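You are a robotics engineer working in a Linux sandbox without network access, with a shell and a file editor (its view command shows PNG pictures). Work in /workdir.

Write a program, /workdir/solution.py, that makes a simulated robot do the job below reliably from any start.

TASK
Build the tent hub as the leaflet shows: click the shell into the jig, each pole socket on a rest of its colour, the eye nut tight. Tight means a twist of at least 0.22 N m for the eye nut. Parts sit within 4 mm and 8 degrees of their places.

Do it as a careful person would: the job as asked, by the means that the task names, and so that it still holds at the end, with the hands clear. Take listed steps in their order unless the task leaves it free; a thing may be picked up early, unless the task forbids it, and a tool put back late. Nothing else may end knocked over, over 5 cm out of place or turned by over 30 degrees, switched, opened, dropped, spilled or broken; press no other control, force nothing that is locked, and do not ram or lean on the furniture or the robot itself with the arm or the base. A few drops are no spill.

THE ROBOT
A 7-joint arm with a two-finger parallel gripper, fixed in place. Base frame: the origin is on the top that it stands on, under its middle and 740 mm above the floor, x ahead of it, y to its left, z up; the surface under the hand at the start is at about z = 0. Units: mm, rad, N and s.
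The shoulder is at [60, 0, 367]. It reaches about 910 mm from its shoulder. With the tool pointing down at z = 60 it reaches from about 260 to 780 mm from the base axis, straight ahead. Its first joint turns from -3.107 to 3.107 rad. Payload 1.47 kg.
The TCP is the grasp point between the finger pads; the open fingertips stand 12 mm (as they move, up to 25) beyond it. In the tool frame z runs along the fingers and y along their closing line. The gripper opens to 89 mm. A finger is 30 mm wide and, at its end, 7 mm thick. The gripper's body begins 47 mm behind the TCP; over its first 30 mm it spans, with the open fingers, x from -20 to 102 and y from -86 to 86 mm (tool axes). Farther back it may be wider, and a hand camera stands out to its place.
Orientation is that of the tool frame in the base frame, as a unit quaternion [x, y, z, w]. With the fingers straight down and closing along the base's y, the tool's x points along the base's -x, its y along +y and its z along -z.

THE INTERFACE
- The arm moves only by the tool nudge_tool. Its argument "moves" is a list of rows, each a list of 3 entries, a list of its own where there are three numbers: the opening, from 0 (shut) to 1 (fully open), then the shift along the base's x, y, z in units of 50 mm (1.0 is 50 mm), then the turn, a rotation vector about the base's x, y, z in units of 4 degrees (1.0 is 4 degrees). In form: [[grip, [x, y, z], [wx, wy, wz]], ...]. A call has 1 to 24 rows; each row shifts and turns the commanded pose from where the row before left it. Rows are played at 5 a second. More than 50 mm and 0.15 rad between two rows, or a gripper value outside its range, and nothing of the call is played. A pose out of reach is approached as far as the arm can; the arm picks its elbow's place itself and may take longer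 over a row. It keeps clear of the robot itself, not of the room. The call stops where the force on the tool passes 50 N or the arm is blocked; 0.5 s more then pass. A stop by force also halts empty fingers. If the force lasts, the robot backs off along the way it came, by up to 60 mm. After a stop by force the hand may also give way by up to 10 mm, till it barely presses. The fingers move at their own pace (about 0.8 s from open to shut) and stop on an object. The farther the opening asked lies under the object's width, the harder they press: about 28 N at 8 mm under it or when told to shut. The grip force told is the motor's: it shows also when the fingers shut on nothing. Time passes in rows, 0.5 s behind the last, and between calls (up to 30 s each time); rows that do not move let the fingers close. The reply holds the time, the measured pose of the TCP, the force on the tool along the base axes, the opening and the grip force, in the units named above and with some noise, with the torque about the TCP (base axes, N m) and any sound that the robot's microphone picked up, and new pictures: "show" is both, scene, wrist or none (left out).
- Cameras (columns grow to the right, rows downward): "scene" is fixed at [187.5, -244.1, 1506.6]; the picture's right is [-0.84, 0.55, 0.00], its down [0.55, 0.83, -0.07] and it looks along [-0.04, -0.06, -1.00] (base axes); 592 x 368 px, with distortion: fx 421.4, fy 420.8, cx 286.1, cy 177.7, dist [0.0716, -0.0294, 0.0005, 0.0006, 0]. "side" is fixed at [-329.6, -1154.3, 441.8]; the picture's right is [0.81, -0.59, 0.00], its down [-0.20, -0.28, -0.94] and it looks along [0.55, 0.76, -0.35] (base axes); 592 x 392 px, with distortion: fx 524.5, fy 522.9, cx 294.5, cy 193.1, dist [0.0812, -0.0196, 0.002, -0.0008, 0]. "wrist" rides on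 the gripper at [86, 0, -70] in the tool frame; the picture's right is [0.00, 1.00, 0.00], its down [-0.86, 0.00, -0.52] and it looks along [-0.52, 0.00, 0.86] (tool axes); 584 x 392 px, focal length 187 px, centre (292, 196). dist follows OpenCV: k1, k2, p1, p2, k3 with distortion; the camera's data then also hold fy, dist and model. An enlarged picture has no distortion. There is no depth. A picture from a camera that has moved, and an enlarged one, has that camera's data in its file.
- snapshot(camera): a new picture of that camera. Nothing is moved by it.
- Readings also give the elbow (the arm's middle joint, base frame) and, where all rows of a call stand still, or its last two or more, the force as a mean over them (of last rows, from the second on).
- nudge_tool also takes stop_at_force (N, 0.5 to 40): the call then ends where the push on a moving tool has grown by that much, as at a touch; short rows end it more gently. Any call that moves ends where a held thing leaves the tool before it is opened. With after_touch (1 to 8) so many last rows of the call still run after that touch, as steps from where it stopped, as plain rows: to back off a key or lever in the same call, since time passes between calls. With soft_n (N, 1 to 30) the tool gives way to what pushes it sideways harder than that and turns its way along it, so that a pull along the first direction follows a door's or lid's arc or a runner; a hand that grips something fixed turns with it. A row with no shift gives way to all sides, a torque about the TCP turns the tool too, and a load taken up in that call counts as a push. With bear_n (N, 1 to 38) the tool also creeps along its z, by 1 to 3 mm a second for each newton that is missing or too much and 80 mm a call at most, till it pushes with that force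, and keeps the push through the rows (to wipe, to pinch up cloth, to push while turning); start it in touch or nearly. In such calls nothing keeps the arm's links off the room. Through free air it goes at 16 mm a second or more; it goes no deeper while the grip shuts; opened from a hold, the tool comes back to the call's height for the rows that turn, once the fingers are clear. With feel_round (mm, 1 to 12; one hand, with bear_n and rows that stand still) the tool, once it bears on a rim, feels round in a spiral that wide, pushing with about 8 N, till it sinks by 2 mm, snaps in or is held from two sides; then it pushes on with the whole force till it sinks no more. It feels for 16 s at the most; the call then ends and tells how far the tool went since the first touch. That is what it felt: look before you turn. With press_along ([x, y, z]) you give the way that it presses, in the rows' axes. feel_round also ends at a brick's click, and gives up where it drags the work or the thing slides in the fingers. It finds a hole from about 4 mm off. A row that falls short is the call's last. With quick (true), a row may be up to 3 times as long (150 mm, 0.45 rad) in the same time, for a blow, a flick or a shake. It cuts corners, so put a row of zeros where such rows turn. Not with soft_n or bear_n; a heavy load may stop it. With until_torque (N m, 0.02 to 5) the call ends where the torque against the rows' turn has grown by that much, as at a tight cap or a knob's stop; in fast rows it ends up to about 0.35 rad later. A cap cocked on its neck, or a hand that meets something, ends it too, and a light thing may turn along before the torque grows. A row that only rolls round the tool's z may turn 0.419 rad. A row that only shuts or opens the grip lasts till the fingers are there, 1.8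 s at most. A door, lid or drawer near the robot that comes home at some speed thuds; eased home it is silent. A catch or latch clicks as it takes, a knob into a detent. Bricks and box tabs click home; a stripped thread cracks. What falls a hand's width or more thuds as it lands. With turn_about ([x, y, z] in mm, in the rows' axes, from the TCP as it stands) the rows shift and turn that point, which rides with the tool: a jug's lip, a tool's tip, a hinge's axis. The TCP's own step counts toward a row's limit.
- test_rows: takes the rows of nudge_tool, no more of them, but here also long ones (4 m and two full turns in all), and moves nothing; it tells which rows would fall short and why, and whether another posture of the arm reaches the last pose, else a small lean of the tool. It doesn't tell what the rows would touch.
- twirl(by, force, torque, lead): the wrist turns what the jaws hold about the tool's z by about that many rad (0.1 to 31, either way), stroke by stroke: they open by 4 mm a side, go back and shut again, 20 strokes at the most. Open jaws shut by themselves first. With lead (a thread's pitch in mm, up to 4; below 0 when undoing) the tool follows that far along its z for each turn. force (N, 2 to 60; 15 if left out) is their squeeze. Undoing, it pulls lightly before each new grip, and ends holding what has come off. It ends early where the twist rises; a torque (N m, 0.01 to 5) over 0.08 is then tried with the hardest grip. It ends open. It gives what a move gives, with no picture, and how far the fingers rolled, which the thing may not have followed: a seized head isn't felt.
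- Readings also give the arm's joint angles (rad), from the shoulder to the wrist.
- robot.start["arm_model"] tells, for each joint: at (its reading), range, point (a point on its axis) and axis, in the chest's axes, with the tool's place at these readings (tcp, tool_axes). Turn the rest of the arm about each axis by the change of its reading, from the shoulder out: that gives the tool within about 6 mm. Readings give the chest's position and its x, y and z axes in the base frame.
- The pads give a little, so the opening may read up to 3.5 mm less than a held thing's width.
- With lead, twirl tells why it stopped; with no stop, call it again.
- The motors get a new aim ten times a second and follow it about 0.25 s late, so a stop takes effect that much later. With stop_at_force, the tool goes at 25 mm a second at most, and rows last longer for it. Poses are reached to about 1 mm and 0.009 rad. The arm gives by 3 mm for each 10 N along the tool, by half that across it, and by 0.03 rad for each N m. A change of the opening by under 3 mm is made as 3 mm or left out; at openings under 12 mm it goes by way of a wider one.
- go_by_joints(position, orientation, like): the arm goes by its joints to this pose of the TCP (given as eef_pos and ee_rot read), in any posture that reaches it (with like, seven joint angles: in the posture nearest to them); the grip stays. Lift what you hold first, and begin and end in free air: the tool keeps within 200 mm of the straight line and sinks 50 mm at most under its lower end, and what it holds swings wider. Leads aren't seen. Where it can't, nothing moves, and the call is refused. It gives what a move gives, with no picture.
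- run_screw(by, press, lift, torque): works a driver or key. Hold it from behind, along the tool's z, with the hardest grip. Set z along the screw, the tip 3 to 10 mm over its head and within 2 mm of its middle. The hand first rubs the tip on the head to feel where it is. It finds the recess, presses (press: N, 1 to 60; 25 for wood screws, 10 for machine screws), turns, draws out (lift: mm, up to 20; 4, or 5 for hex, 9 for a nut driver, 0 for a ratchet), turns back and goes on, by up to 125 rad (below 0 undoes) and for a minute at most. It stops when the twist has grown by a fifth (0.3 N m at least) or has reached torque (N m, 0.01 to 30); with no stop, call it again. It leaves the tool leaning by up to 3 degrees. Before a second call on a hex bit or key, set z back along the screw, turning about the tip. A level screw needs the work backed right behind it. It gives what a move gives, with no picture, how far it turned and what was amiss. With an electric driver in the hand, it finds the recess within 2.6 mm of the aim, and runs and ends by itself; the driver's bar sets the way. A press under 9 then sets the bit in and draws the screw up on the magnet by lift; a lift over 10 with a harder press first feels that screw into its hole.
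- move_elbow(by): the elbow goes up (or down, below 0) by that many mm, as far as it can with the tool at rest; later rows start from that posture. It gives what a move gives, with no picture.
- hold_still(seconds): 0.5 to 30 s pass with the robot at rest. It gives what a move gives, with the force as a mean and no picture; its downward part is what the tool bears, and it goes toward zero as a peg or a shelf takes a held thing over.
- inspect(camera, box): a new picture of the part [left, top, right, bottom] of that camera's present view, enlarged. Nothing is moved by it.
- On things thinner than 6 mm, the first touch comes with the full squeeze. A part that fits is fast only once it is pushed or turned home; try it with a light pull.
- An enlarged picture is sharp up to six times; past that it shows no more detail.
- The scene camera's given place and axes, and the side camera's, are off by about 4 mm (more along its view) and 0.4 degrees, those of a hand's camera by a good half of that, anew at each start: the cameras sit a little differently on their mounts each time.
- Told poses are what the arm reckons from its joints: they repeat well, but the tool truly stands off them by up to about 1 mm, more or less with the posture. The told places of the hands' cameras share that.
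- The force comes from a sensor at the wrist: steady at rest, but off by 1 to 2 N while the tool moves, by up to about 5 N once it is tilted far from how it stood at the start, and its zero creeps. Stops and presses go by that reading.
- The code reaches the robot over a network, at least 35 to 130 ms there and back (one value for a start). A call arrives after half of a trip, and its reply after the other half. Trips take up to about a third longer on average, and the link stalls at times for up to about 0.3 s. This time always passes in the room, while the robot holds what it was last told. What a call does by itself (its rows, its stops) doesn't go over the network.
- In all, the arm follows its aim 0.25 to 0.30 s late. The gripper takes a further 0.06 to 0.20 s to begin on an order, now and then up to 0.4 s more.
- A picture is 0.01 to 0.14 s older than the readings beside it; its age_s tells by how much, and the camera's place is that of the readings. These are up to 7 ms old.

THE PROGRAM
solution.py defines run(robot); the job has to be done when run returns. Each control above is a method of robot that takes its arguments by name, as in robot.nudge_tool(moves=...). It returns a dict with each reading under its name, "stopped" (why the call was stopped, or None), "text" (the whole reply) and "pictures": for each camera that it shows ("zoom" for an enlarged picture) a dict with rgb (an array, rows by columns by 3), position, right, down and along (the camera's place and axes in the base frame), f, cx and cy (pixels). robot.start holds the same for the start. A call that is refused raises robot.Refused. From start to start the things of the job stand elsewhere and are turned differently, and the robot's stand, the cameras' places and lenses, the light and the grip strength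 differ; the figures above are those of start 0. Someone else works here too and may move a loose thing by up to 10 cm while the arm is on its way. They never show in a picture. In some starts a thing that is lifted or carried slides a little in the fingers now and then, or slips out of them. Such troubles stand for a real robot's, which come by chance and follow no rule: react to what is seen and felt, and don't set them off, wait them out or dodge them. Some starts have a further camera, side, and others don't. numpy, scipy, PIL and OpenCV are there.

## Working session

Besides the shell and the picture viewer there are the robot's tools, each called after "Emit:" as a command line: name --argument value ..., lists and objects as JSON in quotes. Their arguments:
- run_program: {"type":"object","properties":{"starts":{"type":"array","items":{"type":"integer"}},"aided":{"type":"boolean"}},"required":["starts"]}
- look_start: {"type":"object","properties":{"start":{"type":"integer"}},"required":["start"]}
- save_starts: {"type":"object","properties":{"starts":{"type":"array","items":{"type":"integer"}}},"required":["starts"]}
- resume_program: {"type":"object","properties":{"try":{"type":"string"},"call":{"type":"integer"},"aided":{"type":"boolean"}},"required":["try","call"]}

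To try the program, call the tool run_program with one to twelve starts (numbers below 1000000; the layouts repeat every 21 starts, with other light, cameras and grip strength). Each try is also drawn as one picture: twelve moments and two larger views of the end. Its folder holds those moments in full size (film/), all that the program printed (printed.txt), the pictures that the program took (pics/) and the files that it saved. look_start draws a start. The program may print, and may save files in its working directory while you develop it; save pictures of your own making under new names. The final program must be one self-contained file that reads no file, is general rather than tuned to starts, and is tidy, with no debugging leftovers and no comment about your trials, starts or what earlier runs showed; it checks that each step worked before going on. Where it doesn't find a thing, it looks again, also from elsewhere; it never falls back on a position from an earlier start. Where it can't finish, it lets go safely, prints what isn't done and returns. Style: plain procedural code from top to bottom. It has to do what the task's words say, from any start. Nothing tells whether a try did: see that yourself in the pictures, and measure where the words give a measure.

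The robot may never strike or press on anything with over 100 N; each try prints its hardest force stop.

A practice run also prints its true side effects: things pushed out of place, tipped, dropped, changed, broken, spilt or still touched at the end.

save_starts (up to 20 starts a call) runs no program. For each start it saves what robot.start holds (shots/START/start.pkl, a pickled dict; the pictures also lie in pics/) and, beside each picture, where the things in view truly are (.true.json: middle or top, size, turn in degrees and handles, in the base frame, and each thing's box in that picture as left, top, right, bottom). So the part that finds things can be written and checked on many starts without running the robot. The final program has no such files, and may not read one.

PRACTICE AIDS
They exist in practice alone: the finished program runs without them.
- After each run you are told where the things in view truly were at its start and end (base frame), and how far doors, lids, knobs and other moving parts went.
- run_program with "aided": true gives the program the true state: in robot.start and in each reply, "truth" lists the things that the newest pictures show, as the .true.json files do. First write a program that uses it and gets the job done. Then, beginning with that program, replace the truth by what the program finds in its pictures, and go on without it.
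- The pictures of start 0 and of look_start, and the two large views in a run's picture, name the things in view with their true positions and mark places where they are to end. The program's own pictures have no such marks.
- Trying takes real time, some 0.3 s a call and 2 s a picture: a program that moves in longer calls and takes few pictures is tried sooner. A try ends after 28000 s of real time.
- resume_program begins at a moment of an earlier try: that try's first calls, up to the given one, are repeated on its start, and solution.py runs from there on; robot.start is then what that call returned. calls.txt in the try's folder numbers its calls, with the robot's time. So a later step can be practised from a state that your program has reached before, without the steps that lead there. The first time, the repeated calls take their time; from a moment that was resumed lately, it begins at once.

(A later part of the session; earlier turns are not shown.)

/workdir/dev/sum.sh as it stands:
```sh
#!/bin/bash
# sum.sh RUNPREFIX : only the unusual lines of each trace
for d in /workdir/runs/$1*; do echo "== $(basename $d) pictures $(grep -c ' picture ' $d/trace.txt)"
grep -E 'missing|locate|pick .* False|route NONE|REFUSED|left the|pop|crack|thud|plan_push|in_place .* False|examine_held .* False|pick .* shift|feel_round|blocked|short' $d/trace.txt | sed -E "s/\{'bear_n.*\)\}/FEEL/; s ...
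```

Emit:
run_program --starts '[6,12,0,5]'

```text
start 6: the program ran to its end; ended at 718 s after 357 calls; force stops 0; side effects: none; picture: runs/027_start6/film.png
truly, at the start (base frame, mm): buffer ring middle [340.0, -245.0, 9.0], turned 107.0 degrees; blue pole socket middle [167.0, 258.0, 9.0], turned 18.0 degrees; blue pole socket middle [246.0, -198.0, 9.0], turned -160.0 degrees; blue pole socket middle [482.0, 48.0, 9.0], turned -46.0 degrees; blue pole socket middle [359.0, 173.0, 9.0], turned 145.0 degrees; red pole socket middle [238.0, 89.0, 17.0], turned 45.0 degrees; red pole socket middle [322.0, 4.0, 17.0], turned 45.0 degrees; hub cover middle [741.0, -476.0, 9.0], turned -134.0 degrees; thick washer middle [667.0, -414.0, 4.0], turned 58.0 degrees; hub shell middle [683.0, -229.0, 33.0], turned -106.0 degrees; eye nut middle [439.0, -356.0, 9.0], turned 11.0 degrees; socket rest middle [283.0, 50.0, 9.0], turned -45.0 degrees; leaflet middle [780.0, -3.0, 133.0], turned -46.0 degrees
truly, at the end (base frame, mm): buffer ring middle [488.0, -149.0, 27.0], turned 134.0 degrees; blue pole socket middle [556.0, -131.0, 27.0], turned 16.0 degrees; blue pole socket middle [439.0, -98.0, 27.0], turned 137.0 degrees; blue pole socket middle [537.0, -198.0, 27.0], turned -45.0 degrees; blue pole socket middle [507.0, -81.0, 27.0], turned 76.0 degrees; red pole socket middle [421.0, -166.0, 27.0], turned -163.0 degrees; red pole socket middle [469.0, -215.0, 27.0], turned -104.0 degrees; hub cover middle [489.0, -148.0, 46.0], turned -122.0 degrees; thick washer middle [489.0, -148.0, 59.0], turned 71.0 degrees; hub shell middle [488.0, -148.0, 39.0], turned -107.0 degrees; eye nut middle [488.0, -148.0, 89.0], turned 101.0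 degrees; leaflet middle [780.0, -3.0, 133.0], turned -46.0 degrees; socket rest middle [283.0, 50.0, 9.0], turned -45.0 degrees
The tent hub is built and the eye nut is tight.

start 12: the program ran to its end; ended at 843 s after 429 calls; force stops 0; side effects: none; picture: runs/027_start12/film.png
truly, at the start (base frame, mm): buffer ring middle [806.0, -368.0, 9.0], turned 27.0 degrees; blue pole socket middle [209.0, 321.0, 9.0], turned -127.0 degrees; blue pole socket middle [289.0, -258.0, 9.0], turned -5.0 degrees; blue pole socket middle [237.0, -15.0, 17.0], turned -81.0 degrees; blue pole socket middle [303.0, -110.0, 9.0], turned 92.0 degrees; red pole socket middle [413.0, 122.0, 9.0], turned 150.0 degrees; red pole socket middle [301.0, 224.0, 9.0], turned 152.0 degrees; hub cover middle [462.0, -339.0, 9.0], turned 98.0 degrees; thick washer middle [724.0, -310.0, 4.0], turned 60.0 degrees; hub shell middle [640.0, -267.0, 33.0], turned 43.0 degrees; eye nut middle [510.0, -449.0, 9.0], turned -143.0 degrees
truly, at the end (base frame, mm): buffer ring middle [452.0, -113.0, 26.0], turned -10.0 degrees; blue pole socket middle [404.0, -64.0, 26.0], turned 135.0 degrees; blue pole socket middle [520.0, -95.0, 26.0], turned 15.0 degrees; blue pole socket middle [501.0, -161.0, 26.0], turned -45.0 degrees; blue pole socket middle [471.0, -46.0, 26.0], turned 75.0 degrees; red pole socket middle [435.0, -180.0, 26.0], turned -105.0 degrees; red pole socket middle [387.0, -131.0, 26.0], turned -165.0 degrees; hub cover middle [453.0, -113.0, 45.0], turned 128.0 degrees; thick washer middle [453.0, -113.0, 58.0], turned 75.0 degrees; hub shell middle [453.0, -113.0, 38.0], turned 75.0 degrees; eye nut middle [453.0, -113.0, 88.0], turned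 -63.0 degrees; leaflet middle [702.0, 67.0, 133.0], turned -38.0 degrees; socket rest middle [225.0, 79.0, 9.0], turned -53.0 degrees
The tent hub is built and the eye nut is tight.

start 0: the program ran to its end; ended at 697 s after 412 calls; force stops 0; side effects: none; picture: runs/027_start0/film.png
truly, at the start (base frame, mm): buffer ring middle [105.0, -546.0, 9.0], turned 166.0 degrees; blue pole socket middle [350.0, -100.0, 9.0], turned -135.0 degrees; blue pole socket middle [231.0, -165.0, 17.0], turned 0.0 degrees; blue pole socket middle [386.0, 33.0, 9.0], turned -139.0 degrees; blue pole socket middle [259.0, 32.0, 17.0], turned 87.0 degrees; red pole socket middle [28.0, -227.0, 9.0], turned -94.0 degrees; red pole socket middle [221.0, -213.0, 9.0], turned -176.0 degrees; hub cover middle [-9.0, -582.0, 9.0], turned 92.0 degrees; thick washer middle [221.0, -549.0, 4.0], turned 94.0 degrees; hub shell middle [342.0, -694.0, 33.0], turned 28.0 degrees; eye nut middle [375.0, -520.0, 9.0], turned 168.0 degrees; leaflet middle [522.0, -396.0, 133.0], turned -90.0 degrees; socket rest middle [235.0, -65.0, 9.0], turned -90.0 degrees
truly, at the end (base frame, mm): buffer ring middle [240.0, -351.0, 27.0], turned -164.0 degrees; blue pole socket middle [300.0, -316.0, 27.0], turned 31.0 degrees; blue pole socket middle [299.0, -384.0, 27.0], turned -30.0 degrees; blue pole socket middle [240.0, -282.0, 27.0], turned 91.0 degrees; blue pole socket middle [240.0, -419.0, 27.0], turned -90.0 degrees; red pole socket middle [180.0, -385.0, 27.0], turned -150.0 degrees; red pole socket middle [180.0, -316.0, 27.0], turned 150.0 degrees; hub cover middle [239.0, -350.0, 46.0], turned 118.0 degrees; thick washer middle [240.0, -350.0, 59.0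], turned 22.0 degrees; hub shell middle [240.0, -350.0, 39.0], turned 30.0 degrees; eye nut middle [240.0, -350.0, 97.0], turned 75.0 degrees; leaflet middle [522.0, -396.0, 133.0], turned -90.0 degrees; socket rest middle [235.0, -65.0, 9.0], turned -90.0 degrees
Stopped: the eye nut could not be set down. Not done: eye nut.

start 5: the program ran to its end; ended at 240 s after 108 calls; force stops 0; side effects: none; picture: runs/027_start5/film.png
truly, at the start (base frame, mm): buffer ring middle [11.0, -530.0, 9.0], turned -178.0 degrees; blue pole socket middle [395.0, 121.0, 17.0], turned -128.0 degrees; blue pole socket middle [644.0, 53.0, 9.0], turned -23.0 degrees; blue pole socket middle [417.0, -162.0, 9.0], turned 81.0 degrees; blue pole socket middle [532.0, 73.0, 9.0], turned -126.0 degrees; red pole socket middle [173.0, -4.0, 9.0], turned 21.0 degrees; red pole socket middle [338.0, 71.0, 17.0], turned -34.0 degrees; hub cover middle [-142.0, -423.0, 9.0], turned -13.0 degrees; thick washer middle [290.0, -330.0, 4.0], turned 69.0 degrees; hub shell middle [10.0, -252.0, 33.0], turned -83.0 degrees; eye nut middle [180.0, -438.0, 9.0], turned -74.0 degrees; leaflet middle [490.0, -354.0, 133.0], turned -131.0 degrees; socket rest middle [375.0, 118.0, 9.0], turned -124.0 degrees
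truly, at the end (base frame, mm): buffer ring middle [240.0, -170.0, 26.0], turned -133.0 degrees; blue pole socket middle [395.0, 121.0, 17.0], turned -128.0 degrees; blue pole socket middle [644.0, 53.0, 9.0], turned -23.0 degrees; blue pole socket middle [417.0, -162.0, 9.0], turned 81.0 degrees; blue pole socket middle [532.0, 73.0, 9.0], turned -126.0 degrees; red pole socket middle [173.0, -3.0, 9.0], turned 21.0 degrees; red pole socket middle [223.0, -103.0, 26.0], turned 105.0 degrees; hub cover middle [-142.0, -423.0, 9.0], turned -13.0 degrees; thick washer middle [290.0, -330.0, 4.0], turned 69.0 degrees; hub shell middle [240.0, -170.0, 38.0], turned -15.0 degrees; eye nut middle [180.0, -438.0, 9.0], turned -74.0 degrees; socket rest middle [375.0, 118.0, 9.0], turned -124.0 degrees
Stopped: the red socket could not be set down. Not done: red socket, blue socket, cover, washer, eye nut.
```

```bash
cd /workdir/dev; ./sum.sh 027
```

```text
== 027_start0 pictures 85
  > survey missing [] (31.3s)
62 nudge 2 FEEL t141 [ 239.4 -350.2   57.3] F [0.9, 0.6, 0.2] T 0.02 w 36.1 10.5  stopped in row 2: it sank and bears again, or is held from t mean fo
  > plan_pick red socket seat cost inf False op None
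  > plan_pick red socket shift cost 10.7 [ 178.4 -216.7   27.5] tilt 0.0 yaw 4.6 op 24.3
  > plan_pick red socket shift cost 11.5 [ 180.6 -216.3   31.8] tilt 35.0 yaw 4.6 op 24.3
  > plan_pick red socket shift cost 10.7 [ 177.2 -216.4   27.4] tilt 0.0 yaw 4.4 op 24.3
  > plan_pick red socket shift cost 11.5 [ 180.6 -216.4   31.8] tilt 35.0 yaw 4.6 op 24.3
  > plan_pick red socket shift cost 10.7 [ 177.1 -216.3   27.4] tilt 0.0 yaw 4.5 op 24.3
  > pick red socket shift False
  > plan_pick red socket seat cost inf False op None
  > plan_pick red socket shift cost 11.5 [ 180.6 -216.4   31.8] tilt 35.0 yaw 4.6 op 24.3
  > plan_pick red socket shift cost 10.7 [ 177.4 -216.2   27.4] tilt 0.0 yaw 4.4 op 24.3
  > plan_pick red socket shift cost 11.5 [ 180.7 -216.5   31.8] tilt 35.0 yaw 4.6 op 24.3
  > plan_pick red socket shift cost 10.7 [ 177.4 -216.4   27.4] tilt 0.0 yaw 4.5 op 24.3
  > plan_pick red socket shift cost 11.5 [ 180.6 -216.5   31.8] tilt 35.0 yaw 4.6 op 24.3
  > pick red socket shift False
  > plan_pick red socket seat cost inf False op None
  > plan_pick red socket shift cost 10.7 [ 176.9 -216.4   27.4] tilt 0.0 yaw 4.4 op 24.3
  > plan_pick red socket shift cost 10.7 [ 176.4 -216.7   27.4] tilt 0.0 yaw 4.6 op 24.3
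  > pick red socket shift False
  > plan_pick red socket seat cost inf False op None
  > plan_pick red socket shift cost 10.7 [ 176.4 -216.7   27.4] tilt 0.0 yaw 4.6 op 24.3
  > plan_pick red socket shift cost 10.7 [ 176.3 -216.7   27.4] tilt 0.0 yaw 4.6 op 24.3
  > pick red socket shift True
257 go_by   t444 [ 173.3 -471.5  110.4] F [3.5, 1.4, -1.1] T 0.01 w 0.0 20.4 [-1.34  0.42  0.    2.19  0.02  0.53 -0.46] DROP
== 027_start12 pictures 64
  > survey missing [] (31.4s)
64 nudge 2 FEEL t144 [ 446.  -111.7   53.9] F [-0.2, 1.0, 0.9] T -0.05 w 35.2 11.6  stopped in row 2: it sank and bears again, or is held from t mean 
72 nudge 2 FEEL t166 [ 445.8 -110.4   52.8] F [-0.4, 0.3, 0.2] T -0.05 w 35.2 11.9  stopped in row 2: it sank and bears again, or is held from t mean 
80 nudge 2 FEEL t197 [ 445.4 -111.6   51.9] F [-1.3, -0.1, 10.9] T -0.14 w 35.2 11.9   mean force: [-0.74, 1.1, 7.37] | the tool went since the first 
125 nudge 2 FEEL t270 [ 451.8 -113.1   57.3] F [-0.2, 0.4, 0.6] T 0.01 w 35.5 11.8  stopped in row 2: it sank and bears again, or is held from t mean 
  > pick cover seat False
  > locate cover mark -0.08 [ 374.4 -307.1    0.9] tilt 0.2 yaw -0.0
300 nudge 2 FEEL t540 [ 450.4 -112.2   80.9] F [-0.6, 0.1, 0.8] T 0.02 w 30.1 28.1  stopped in row 2: it sank and bears again, or is held from t mean 
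== 027_start5 pictures 34
5 go_by_joints REFUSED it found no way there; nothing moved
  > survey missing [] (43.2s)
  > plan_pick red socket seat cost inf False op None
  > plan_pick red socket shift cost 5.7 [179.3  -0.9  31.6] tilt 28.0 yaw 20.8 op 29.8
  > plan_pick red socket shift cost 5.7 [180.3  -0.7  31.6] tilt 28.0 yaw 21.3 op 29.8
  > pick red socket shift True
  > route NONE
== 027_start6 pictures 51
  > route NONE
  > survey missing [] (33.9s)
264 nudge 24 {'until_torque': 0.1} t505 [ 488.5 -148.8  113. ] F [-6.6, 0.5, 5.7] T 0.03 w 8.0 27.5   heard: pop
```

```bash
cd /workdir; grep -B9 -A16 "^264 " runs/027_start6/trace.txt | cut -c1-200; echo; sed -n '/pick eye nut seat True/,$p' runs/027_start0/trace.txt | cut -c1-180 | head -50
```

```text
255 nudge 23  t472 [ 490.3 -148.3  113.3] F [-0.1, 0.1, -0.1] T -0.01 w 52.0 0.1   
256 nudge 1  t474 [ 489.5 -147.3  113.6] F [-2.4, 2.7, 1.1] T 0.01 w 8.0 27.9   mean force: [-1.56, 1.48, 0.75]
257 nudge 24 {'until_torque': 0.1} t479 [ 489.2 -148.9  113.2] F [-2.7, -0.7, 0.3] T 0.03 w 8.0 28.1   
258 nudge 24 {'until_torque': 0.1} t485 [ 487.5 -148.6  112.9] F [-6.8, 0.7, 3.1] T 0.02 w 8.0 28.0   
259 nudge 1  t486 [ 487.7 -148.4  113. ] F [0.0, 0.0, 0.2] T 0.0 w 51.7 0.1   mean force: [-0.22, 0.05, 0.09]
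260 nudge 1  t487 [ 490.8 -148.4  112.8] F [-0.3, 0.3, 0.4] T 0.0 w 51.7 0.1   
261 nudge 23  t492 [ 490.7 -148.1  112.9] F [-0.3, 0.4, 0.2] T -0.01 w 51.7 0.2   
262 nudge 1  t494 [ 490.  -146.8  112.7] F [-2.3, 2.5, 1.1] T 0.0 w 8.0 27.6   mean force: [-1.38, 1.45, 0.76]
263 nudge 24 {'until_torque': 0.1} t499 [ 489.7 -149.6  112.4] F [-3.6, -1.9, 1.3] T 0.03 w 8.0 27.8   
264 nudge 24 {'until_torque': 0.1} t505 [ 488.5 -148.8  113. ] F [-6.6, 0.5, 5.7] T 0.03 w 8.0 27.5   heard: pop
265 nudge 1  t507 [ 488.4 -148.5  113.3] F [-0.3, 0.2, 0.1] T -0.01 w 52.0 0.1   mean force: [-0.62, 0.19, 0.2]
266 nudge 1  t508 [ 491.8 -147.9  111. ] F [-0.5, 0.1, -0.1] T -0.01 w 52.0 0.1   
267 nudge 23  t513 [ 491.7 -147.3  111.3] F [-0.4, 0.5, 0.4] T -0.01 w 52.0 0.1   
268 nudge 1  t514 [ 491.6 -147.   111.2] F [-0.8, 1.2, 0.3] T 0.0 w 8.0 28.4   mean force: [-0.71, 0.77, 0.4]
269 nudge 24 {'until_torque': 0.1} t522 [ 490.8 -149.2  110.7] F [-3.0, -2.8, 1.1] T 0.04 w 8.0 28.2   
270 nudge 24 {'until_torque': 0.1} t527 [ 488.8 -148.3  110.9] F [-7.2, -0.8, 3.9] T 0.03 w 8.0 27.7   
271 nudge 1  t529 [ 488.4 -148.2  111.1] F [-0.2, 0.3, 0.1] T -0.01 w 52.0 0.1   mean force: [-0.47, 0.28, 0.24]
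272 nudge 1  t530 [ 493.5 -146.9  111. ] F [-0.1, 0.4, 0.3] T -0.01 w 52.0 0.1   
273 nudge 23  t535 [ 493.8 -147.   110.5] F [-0.1, 0.3, 0.1] T -0.01 w 52.0 0.0   
274 nudge 1  t537 [ 493.8 -146.4  109.9] F [-1.4, 1.9, 0.0] T -0.01 w 8.0 27.7   mean force: [-0.72, 0.93, 0.16]
275 nudge 24 {'until_torque': 0.1} t546 [ 492.5 -150.2  110.3] F [-3.0, -5.4, 0.1] T 0.05 w 8.0 27.6   
276 nudge 24 {'until_torque': 0.1} t551 [ 489.2 -148.4  110.6] F [-8.6, -1.7, 4.1] T 0.04 w 8.0 28.5   
277 nudge 1  t553 [ 489.  -148.4  110.8] F [-0.1, 0.5, 0.1] T 0.0 w 52.4 0.1   mean force: [-0.64, 0.17, 0.29]
278 nudge 1  t554 [ 496.2 -145.9  109.6] F [-0.2, 0.0, 0.5] T 0.0 w 52.4 0.0   
279 nudge 23  t559 [ 496.2 -146.2  109.7] F [-0.4, 0.2, 0.1] T 0.0 w 52.4 0.2   
280 nudge 1  t560 [ 495.8 -145.7  109.4] F [-1.3, 2.0, 0.3] T -0.01 w 8.0 27.7   mean force: [-0.89, 1.21, 0.24]

  > pick eye nut seat True (1.1s)
394 go_by   t671 [ 240.4 -351.   166.3] F [0.1, -0.6, -0.7] T 0.0 w 8.0 27.9 [-1.18  0.05  0.08  2.51 -0.01  0.58 -2.41]  
395 picture 82 wrist zoom 3.8
  > examine_held eye nut True [ 0.4  0.1 46.4] change [0.  0.1 0. ] turn [-0.  0. -0.] q [0.47 0.53 0.57] (0.1s)
396 nudge 1  t672 [ 240.2 -350.9  165.9] F [0.1, -0.6, -0.7] T 0.0 w 8.0 28.3   
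397 nudge 5 {'stop_at_force': 8} t675 [ 240.2 -350.7  119.7] F [0.3, 0.7, -0.7] T 0.0 w 8.0 28.0  stopped in row 5: the force on the tool changed by as much a 
  > set_down left 12.1 part [ 239.6 -350.5   73.5] tilt 0.2 yaw 75.3 target [ 239.5 -351.1   61.4] tilt 0.0 yaw 75.4 (0.0s)
398 nudge 5  t677 [ 240.  -351.1  165.7] F [-0.1, -0.8, -0.8] T 0.0 w 8.0 28.0   heard: pop
399 go_by   t678 [ 240.  -351.1  165.4] F [-0.2, -0.6, -0.9] T 0.0 w 8.0 27.7 [-1.06  0.05 -0.03  2.51  0.    0.58 -2.42]  
400 picture 83 wrist zoom 3.8
  > examine_held eye nut True [ 0.4  0.1 46.4] change [0. 0. 0.] turn [-0.  0. -0.] q [0.46 0.52 0.56] (0.1s)
401 nudge 1  t679 [ 240.  -351.1  165.4] F [-0.3, -0.4, -0.4] T 0.0 w 8.0 27.8   
402 nudge 5 {'stop_at_force': 8} t682 [ 239.7 -350.8  120.7] F [-0.2, -0.3, 0.5] T 0.0 w 8.0 27.4  stopped in row 5: the force on the tool changed by as much a 
  > set_down left 13.1 part [ 239.1 -350.6   74.5] tilt 0.2 yaw 75.3 target [ 239.5 -351.1   61.4] tilt 0.0 yaw 75.4 (0.0s)
403 nudge 5  t683 [ 240.2 -351.2  165.6] F [0.2, -1.2, -0.9] T -0.01 w 8.0 27.5   
404 go_by   t685 [ 240.4 -351.1  165.3] F [0.1, -0.4, -0.7] T -0.01 w 8.0 28.1 [-1.05  0.05 -0.04  2.51  0.    0.58 -2.42]  
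405 picture 84 wrist zoom 3.8
  > examine_held eye nut True [ 0.4  0.2 46.4] change [0.  0.1 0. ] turn [-0.  0. -0.] q [0.47 0.45 0.54] (0.1s)
406 nudge 1  t686 [ 240.4 -351.1  165.3] F [0.1, -0.6, -0.7] T -0.01 w 8.0 28.3   
407 nudge 5 {'stop_at_force': 8} t688 [ 240.7 -351.   124. ] F [-0.1, -0.5, 0.0] T 0.0 w 8.0 28.1  stopped in row 5: the force on the tool changed by as much a 
  > set_down left 16.4 part [ 240.1 -350.9   77.8] tilt 0.1 yaw 75.4 target [ 239.5 -351.1   61.4] tilt 0.0 yaw 75.4 (0.0s)
408 nudge 5  t690 [ 240.  -351.1  166.1] F [0.1, -0.1, -1.0] T 0.0 w 8.0 28.0   
409 nudge 24 {'stop_at_force': 4} t693 [ 240.4 -351.4  124.1] F [-0.2, -1.0, 0.9] T 0.0 w 8.0 27.4  stopped in row 10: the force on the tool changed by as much  
410 nudge 1  t694 [ 240.4 -351.4  124.1] F [0.2, -0.6, 0.3] T 0.0 w 16.3 0.0   mean force: [0.03, -0.57, 0.3]
411 nudge 5  t696 [ 239.9 -350.9  182. ] F [0.3, -0.4, -0.2] T -0.01 w 16.3 0.0   
412 nudge 2  t697 [ 240.  -350.8  220.1] F [-0.3, -0.1, 0.3] T 0.0 w 16.3 0.1   
```

```bash
cd /workdir; wc -l dev/*.py; cat dev/build.sh
```

```text
    39 dev/base0.py
    24 dev/e1.py
    11 dev/e2.py
    40 dev/e3.py
    31 dev/e4.py
    89 dev/hooks.py
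    69 dev/meas.py
    19 dev/mont.py
    19 dev/off.py
   157 dev/p1_geom.py
    97 dev/p2_shapes.py
   221 dev/p3_vision.py
   335 dev/p4_plan.py
    97 dev/p5_move.py
   289 dev/p6_find.py
   311 dev/p7_task.py
    25 dev/p8_run.py
     2 dev/sub.py
    18 dev/t_loc.py
    44 dev/t_plan.py
     9 dev/tr.py
     9 dev/truth.py
    45 dev/util.py
    14 dev/views.py
    42 dev/x1.py
    19 dev/x2.py
    15 dev/x3.py
    37 dev/x4.py
    14 dev/x5.py
    12 dev/x6.py
    27 dev/x7.py
    21 dev/x8.py
    36 dev/x9.py
  2237 total
#!/bin/bash
# build.sh [extra files...] : core parts + extras
cd /workdir/dev; cat p1_geom.py p2_shapes.py p3_vision.py p4_plan.py p5_move.py p6_find.py p7_task.py "$@" > ../solution.py; python3 -c "import ast;ast.parse(open('/workdir/solution.py').read())"
```

```bash
cd /workdir/dev; cat p7_task.py p8_run.py
```

```text
# ---------------------------------------------------------------- handling the parts

HOVER = 58
PITCH = 1.25
TWIST = 0.33
GIVE = 0.4
# How high over its place a part is lined up, just before it can meet anything.
ENTRY = {'shell': 12, 'buffer ring': 46, 'red socket': 20, 'blue socket': 20, 'cover': 37, 'washer': 19, 'eye nut': 12}


def holding():
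    return state['held'] is not None and abs(state['width'] - state['held_width']) < 5 and state['reply']['grasp_force'] > 3


def grasp(robot, thing):
    """Shut the fingers on the part between them, gently on rubber. Tells whether it is there."""
    width, height, _ = GRIPS[kind_of(thing)]
    set_opening(robot, width - 4 if thing['name'] == 'buffer ring' else 0)
    part = inv(state['tool']) @ thing['pose']
    part[1, 3] -= put(part, height * Z)[1]
    state.update(held=thing, held_width=width, grip=inv(part))
    if not holding():
        state['held'] = None
    return holding()


def found_seated(thing):
    """Mark a part that needs no push or twist as seated, if it lies in one of its seats."""
    if thing['name'] not in ('shell', 'eye nut'):
        for pose in seats_for(thing['name']):
            if alike(thing['pose'], pose):
                thing.update(pose=pose, seated=True)
    return 'seated' in thing


def pick(robot, thing, errand):
    """Go over a part, look at it closely and take it. Tells whether it is in the hand."""
    seen = False
    for _ in range(5):
        _, pose, joints, opening = plan_pick(thing, errand)
        if pose is None:
            return False
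        hover = moved(pose, HOVER * Z)
        shift, turn = gap(state['tool'], hover)
        state['opening'] = opening
        if seen and np.linalg.norm(shift) < 45 and np.linalg.norm(turn) < 0.5:
            break
        if travel(robot, hover, joints):
            stay(robot)
            seen = examine(robot, thing)
            if not seen or found_seated(thing):
                return False
    else:
        return False
    move(robot, [hover])
    if abs(state['width'] - opening) > 1.5:
        stay(robot)
    if move(robot, [moved(pose, 20 * Z)], 10, stop_at_force=6) and not lift(robot, pose[2, 3] - state['tool'][2, 3], step=3, stop_at_force=5):
        lift(robot, 1)
    if state['tool'][2, 3] < pose[2, 3] + 4 and grasp(robot, thing):
        lift(robot, 35, step=10)
        return True
    set_opening(robot, opening)
    lift(robot, HOVER)
    return False


def let_go(robot):
    """Open the fingers and draw them up, noting where the part was left."""
    state['held']['pose'] = state['tool'] @ inv(state['grip'])
    state['held'] = None
    set_opening(robot, state['held_width'] + 8)
    lift(robot, HOVER, step=12)


def carry(robot, errand):
    """Bring the held part over its target and measure it there. Gives the target, or None."""
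    targets, looked = targets_for(state['held'], errand), False
    for _ in range(5):
        wrist, weight = (-2.6, 4) if (state['held']['name'], errand) == ('eye nut', 'seat') else (state['joints'][6], 0.5)
        choices = set_down_choices(state['held_width'], state['grip'], targets)
        if not choices or not holding():
            return None
        _, target, joints = min(choices, key=lambda choice: choice[0] + weight * abs(choice[2][6] - wrist))
        hover = moved(target @ state['grip'], HOVER * Z)
        shift, turn = gap(state['tool'], hover)
        if looked and np.linalg.norm(shift) < 25 and np.linalg.norm(turn) < 0.3:
            return target
        looked = travel(robot, hover, joints) and holding()
        if looked:
            examine_held(robot)
    return None


def height_over(target):
    return (state['tool'] @ inv(state['grip']) - target)[2, 3]


def set_down(robot, target, entry):
    """Line the held part up at the entry height and lower it till it touches."""
    pose = target @ state['grip']
    above = moved(pose, entry * Z)
    move(robot, [moved(pose, HOVER * Z)])
    if move(robot, [above], 10, stop_at_force=8):
        settle(robot, above, target[:3, 3] + entry * Z)
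        lift(robot, -entry - 3, step=2.2, stop_at_force=4)


def put_on_table(robot, errand):
    """Stand the held part up, or lay it down, on a free spot."""
    for _ in range(3):
        target = carry(robot, errand)
        if target is None:
            return
        set_down(robot, target, 12)
        if holding() and height_over(target) < 5:
            thing = state['held']
            let_go(robot)
            axis = thing['pose'][:3, 2]
            if errand == 'stand':
                thing['pose'] = moved(thing['pose'], -thing['pose'][2, 3] * Z, np.cross(axis, Z))
            thing['shifted'] = True
            return


def push(robot, thing):
    """Slide a part into the open with the shut fingers. Tells whether that could be tried."""
    for seen in (False, True):
        plan = plan_push(thing)
        state['opening'] = 0
        if plan is None or not travel(robot, moved(plan[0], HOVER * Z), plan[1]):
            return False
        stay(robot)
        if not seen and not examine(robot, thing):
            return False
    first, _, last = plan
    way = (last - first)[:3, 3]
    if not move(robot, [first], 3, stop_at_force=4):
        lift(robot, -1.3)
    move(robot, [moved(state['aim'], way)], 4, stop_at_force=8)
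    thing['pose'] = moved(thing['pose'], 0.7 * (state['tool'] - first)[:3, 3] * [1, 1, 0])
    move(robot, [moved(state['aim'], 3 * (Z - unit(way)))])
    lift(robot, HOVER, step=12)
    return True


def is_fast(robot):
    """Try the held part with a light pull."""
    rest = state['tool']
    move(robot, [moved(rest, 2.2 * Z)], 1)
    if state['tool'][2, 3] > rest[2, 3] + 0.7 or not holding():
        return False
    return move(robot, [rest])


def click_in(robot):
    """Press the shell home. Tells whether it holds."""
    for force in (28, 38):
        lift(robot, -0.45 * force, step=1, stop_at_force=force)
        if is_fast(robot):
            return True
        lift(robot, -9, step=1.5, stop_at_force=4)
    return False


def wind(robot, axis, angle, step, lead, **options):
    """Turn the tool clockwise round an upright axis, sinking by the lead with each whole turn."""
    turns = np.linspace(0, -angle, int(np.ceil(abs(angle) / step)) + 1)[1:]
    poses = [frame(axis + lead * turn / 2 / np.pi * Z, turn * Z) @ frame(-axis) @ state['aim'] for turn in turns]
    return move(robot, poses, swing=0.14, **options)


def start_thread(robot):
    """Turn the nut, lightly pressed on the stud. Tells whether the thread has caught."""
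    lift(robot, -1)
    wind(robot, (state['aim'] @ inv(state['grip']))[:3, 3], 2.2 - state['joints'][6], 0.14, PITCH, until_torque=0.15)
    return is_fast(robot)


def goes_home(robot, target):
    """Get the held part, which touches near its seat, to stay there. Tells whether that worked."""
    name = state['held']['name']
    if name == 'eye nut':
        return 5 < height_over(target) < 11 and start_thread(robot)
    if 'socket' in name:
        return -4 < height_over(target) < 5
    slack = 6.5 if name == 'shell' else 3
    if height_over(target) > slack:
        stay(robot, 2, bear_n=8, feel_round=3, press_along=[0, 0, -1])
        state['aim'] = moved(state['tool'], -GIVE * np.array(state['reply']['contact_force']))
        move(robot, [state['tool']])
    return -4 < height_over(target) < slack and holding() and (name != 'shell' or click_in(robot))


def tighten(robot, axis):
    """Run the started nut down in half turns, taking a new grip for each, and twist it tight.
    The axis is given by the middle of the nut's lower face; gives that point at the end."""
    width, height, below = GRIPS['standing nut']
    for _ in range(20):
        across = heading(state['tool'][:3, 1])
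        set_opening(robot, 52)
        state['aim'] = state['tool']
        move(robot, [frame(axis + (height - below + fingertip(width)) * Z, (across + np.pi / 2) * Z) @ frame(turn=np.pi * X)])
        wind(robot, axis, -np.pi, 0.14, 0)
        zero = state['reply']['torque'][2]
        set_opening(robot, 0)
        before = state['tool']
        if abs(state['width'] - width) > 3:
            raise RuntimeError('the eye nut could not be gripped on the stud')
        if wind(robot, axis, np.pi, 0.066, PITCH, until_torque=0.1):
            axis = (before + state['tool'])[:3, 3] / 2 * [1, 1, 0] + (axis[2] - PITCH / 2) * Z
            continue
        for _ in range(30):
            wind(robot, axis, 0.02, 0.02, 0)
            if state['reply']['torque'][2] - zero > TWIST:
                set_opening(robot, 52)
                lift(robot, HOVER, step=12)
                return axis + (state['tool'] - before)[2, 3] * Z - HOVER * Z
    raise RuntimeError('the eye nut does not get tight')


def seat(robot):
    """Put the held part in its place on the jig and let go."""
    thing, name = state['held'], state['held']['name']
    for _ in range(3):
        target = carry(robot, 'seat')
        if target is None:
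            return
        set_down(robot, target, ENTRY[name])
        if holding() and goes_home(robot, target):
            break
        lift(robot, HOVER - height_over(target), step=10)
    else:
        return
    if name == 'eye nut':
        state['held'] = None
        if abs(tighten(robot, (state['tool'] @ inv(state['grip']))[:3, 3])[2] - target[2, 3]) > 3.5:
            raise RuntimeError('the eye nut has jammed before its seat')
    else:
        let_go(robot)
    state['aim'] = state['tool']
    if name == 'shell':
        jig_pose()[:2, 3] = target[:2, 3] = (target[:2, 3] + thing['pose'][:2, 3]) / 2
    if name == 'buffer ring':
        target = seats_for(name)[0]
    if name in ('shell', 'eye nut') or in_place(robot, thing, target):
        thing.update(pose=target, seated=True)


def next_errand(loose):
    """The loose part that is easiest to go on with, and what to do with it."""
    plans = []
    for thing in loose:
        errand = 'stand' if kind_of(thing) == 'eye nut' else 'seat'
        plans.append((plan_pick(thing, errand)[0], thing, errand))
    cost, thing, errand = min(plans, key=lambda plan: plan[0])
    if cost < 14 or np.isfinite(cost) and thing.get('shifted'):
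        return thing, errand
    shift, other = min(((plan_pick(t, 'shift')[0], t) for t in loose), key=lambda plan: plan[0])
    if np.isfinite(shift):
        return other, 'shift'
    return thing, errand if np.isfinite(cost) else 'push'


def handle(robot, thing, errand):
    """Do one errand with a part. A part that slips away or can't be got at is forgotten, to be looked for anew."""
    if errand == 'push':
        if not push(robot, thing):
            forget(thing)
    elif pick(robot, thing, errand):
        if errand == 'seat':
            seat(robot)
        if holding():
            put_on_table(robot, 'shift' if errand == 'seat' else errand)
        if holding():
            raise RuntimeError(f"the {thing['name']} could not be set down")
        if state['held']:
            thing['pose'], state['held'] = state['tool'] @ inv(state['grip']), None
            forget(thing)


def mount(robot, name):
    """Bring all parts of one kind into their places."""
    fruitless = 0
    for _ in range(12 + 4 * PARTS[name][0]):
        loose = [t for t in things_named(name) if 'seated' not in t]
        if name in missing() and not (fruitless and loose):
            seek(robot, name, fruitless)
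            fruitless = fruitless + 1 if name in missing() else 0
            if fruitless == 3:
                raise RuntimeError(f'the {name} was not found')
        elif loose:
            handle(robot, *next_errand(loose))
        else:
            return
    raise RuntimeError(f'the {name} could not be fitted')


def begin(robot):
    start, wrist = robot.start, robot.start['pictures']['wrist']
    state.clear()
    state['bias'] = np.zeros(3)
    note(start)
    state['bias'] = wrist['position'] - put(state['tool'], WRIST_CAMERA)
    note(start)
    state.update(arm=start['arm_model'], chest=frame(start['chest position']), aim=state['tool'], opening=89.0,
                 held=None, refused=[], doubted=[], lost={}, table=[], things=[dict(name='stand', pose=np.eye(4))],
                 cameras=start['pictures'], fix={camera: np.eye(4) for camera in start['pictures']},
                 mount=inv(state['tool']) @ axes_of(wrist), surveyed=False)


def withdraw(robot):
    """Set down what is still held and raise the hand clear of the work."""
    if holding() and 'seated' not in state['held']:
        put_on_table(robot, 'shift')
    if holding():
        lift(robot, -state['tool'][2, 3], step=5, stop_at_force=4)
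        let_go(robot)
    lift(robot, max(220 - state['tool'][2, 3], 0))


def run(robot):
    begin(robot)
    steps = list(PARTS)
    try:
        learn_room(robot)
        survey(robot, steps)
        while steps:
            mount(robot, steps[0])
            steps.pop(0)
        print('The tent hub is built and the eye nut is tight.')
    except (RuntimeError, robot.Refused) as trouble:
        print(f"Stopped: {trouble}. Not done: {', '.join(steps)}.")
    withdraw(robot)
```

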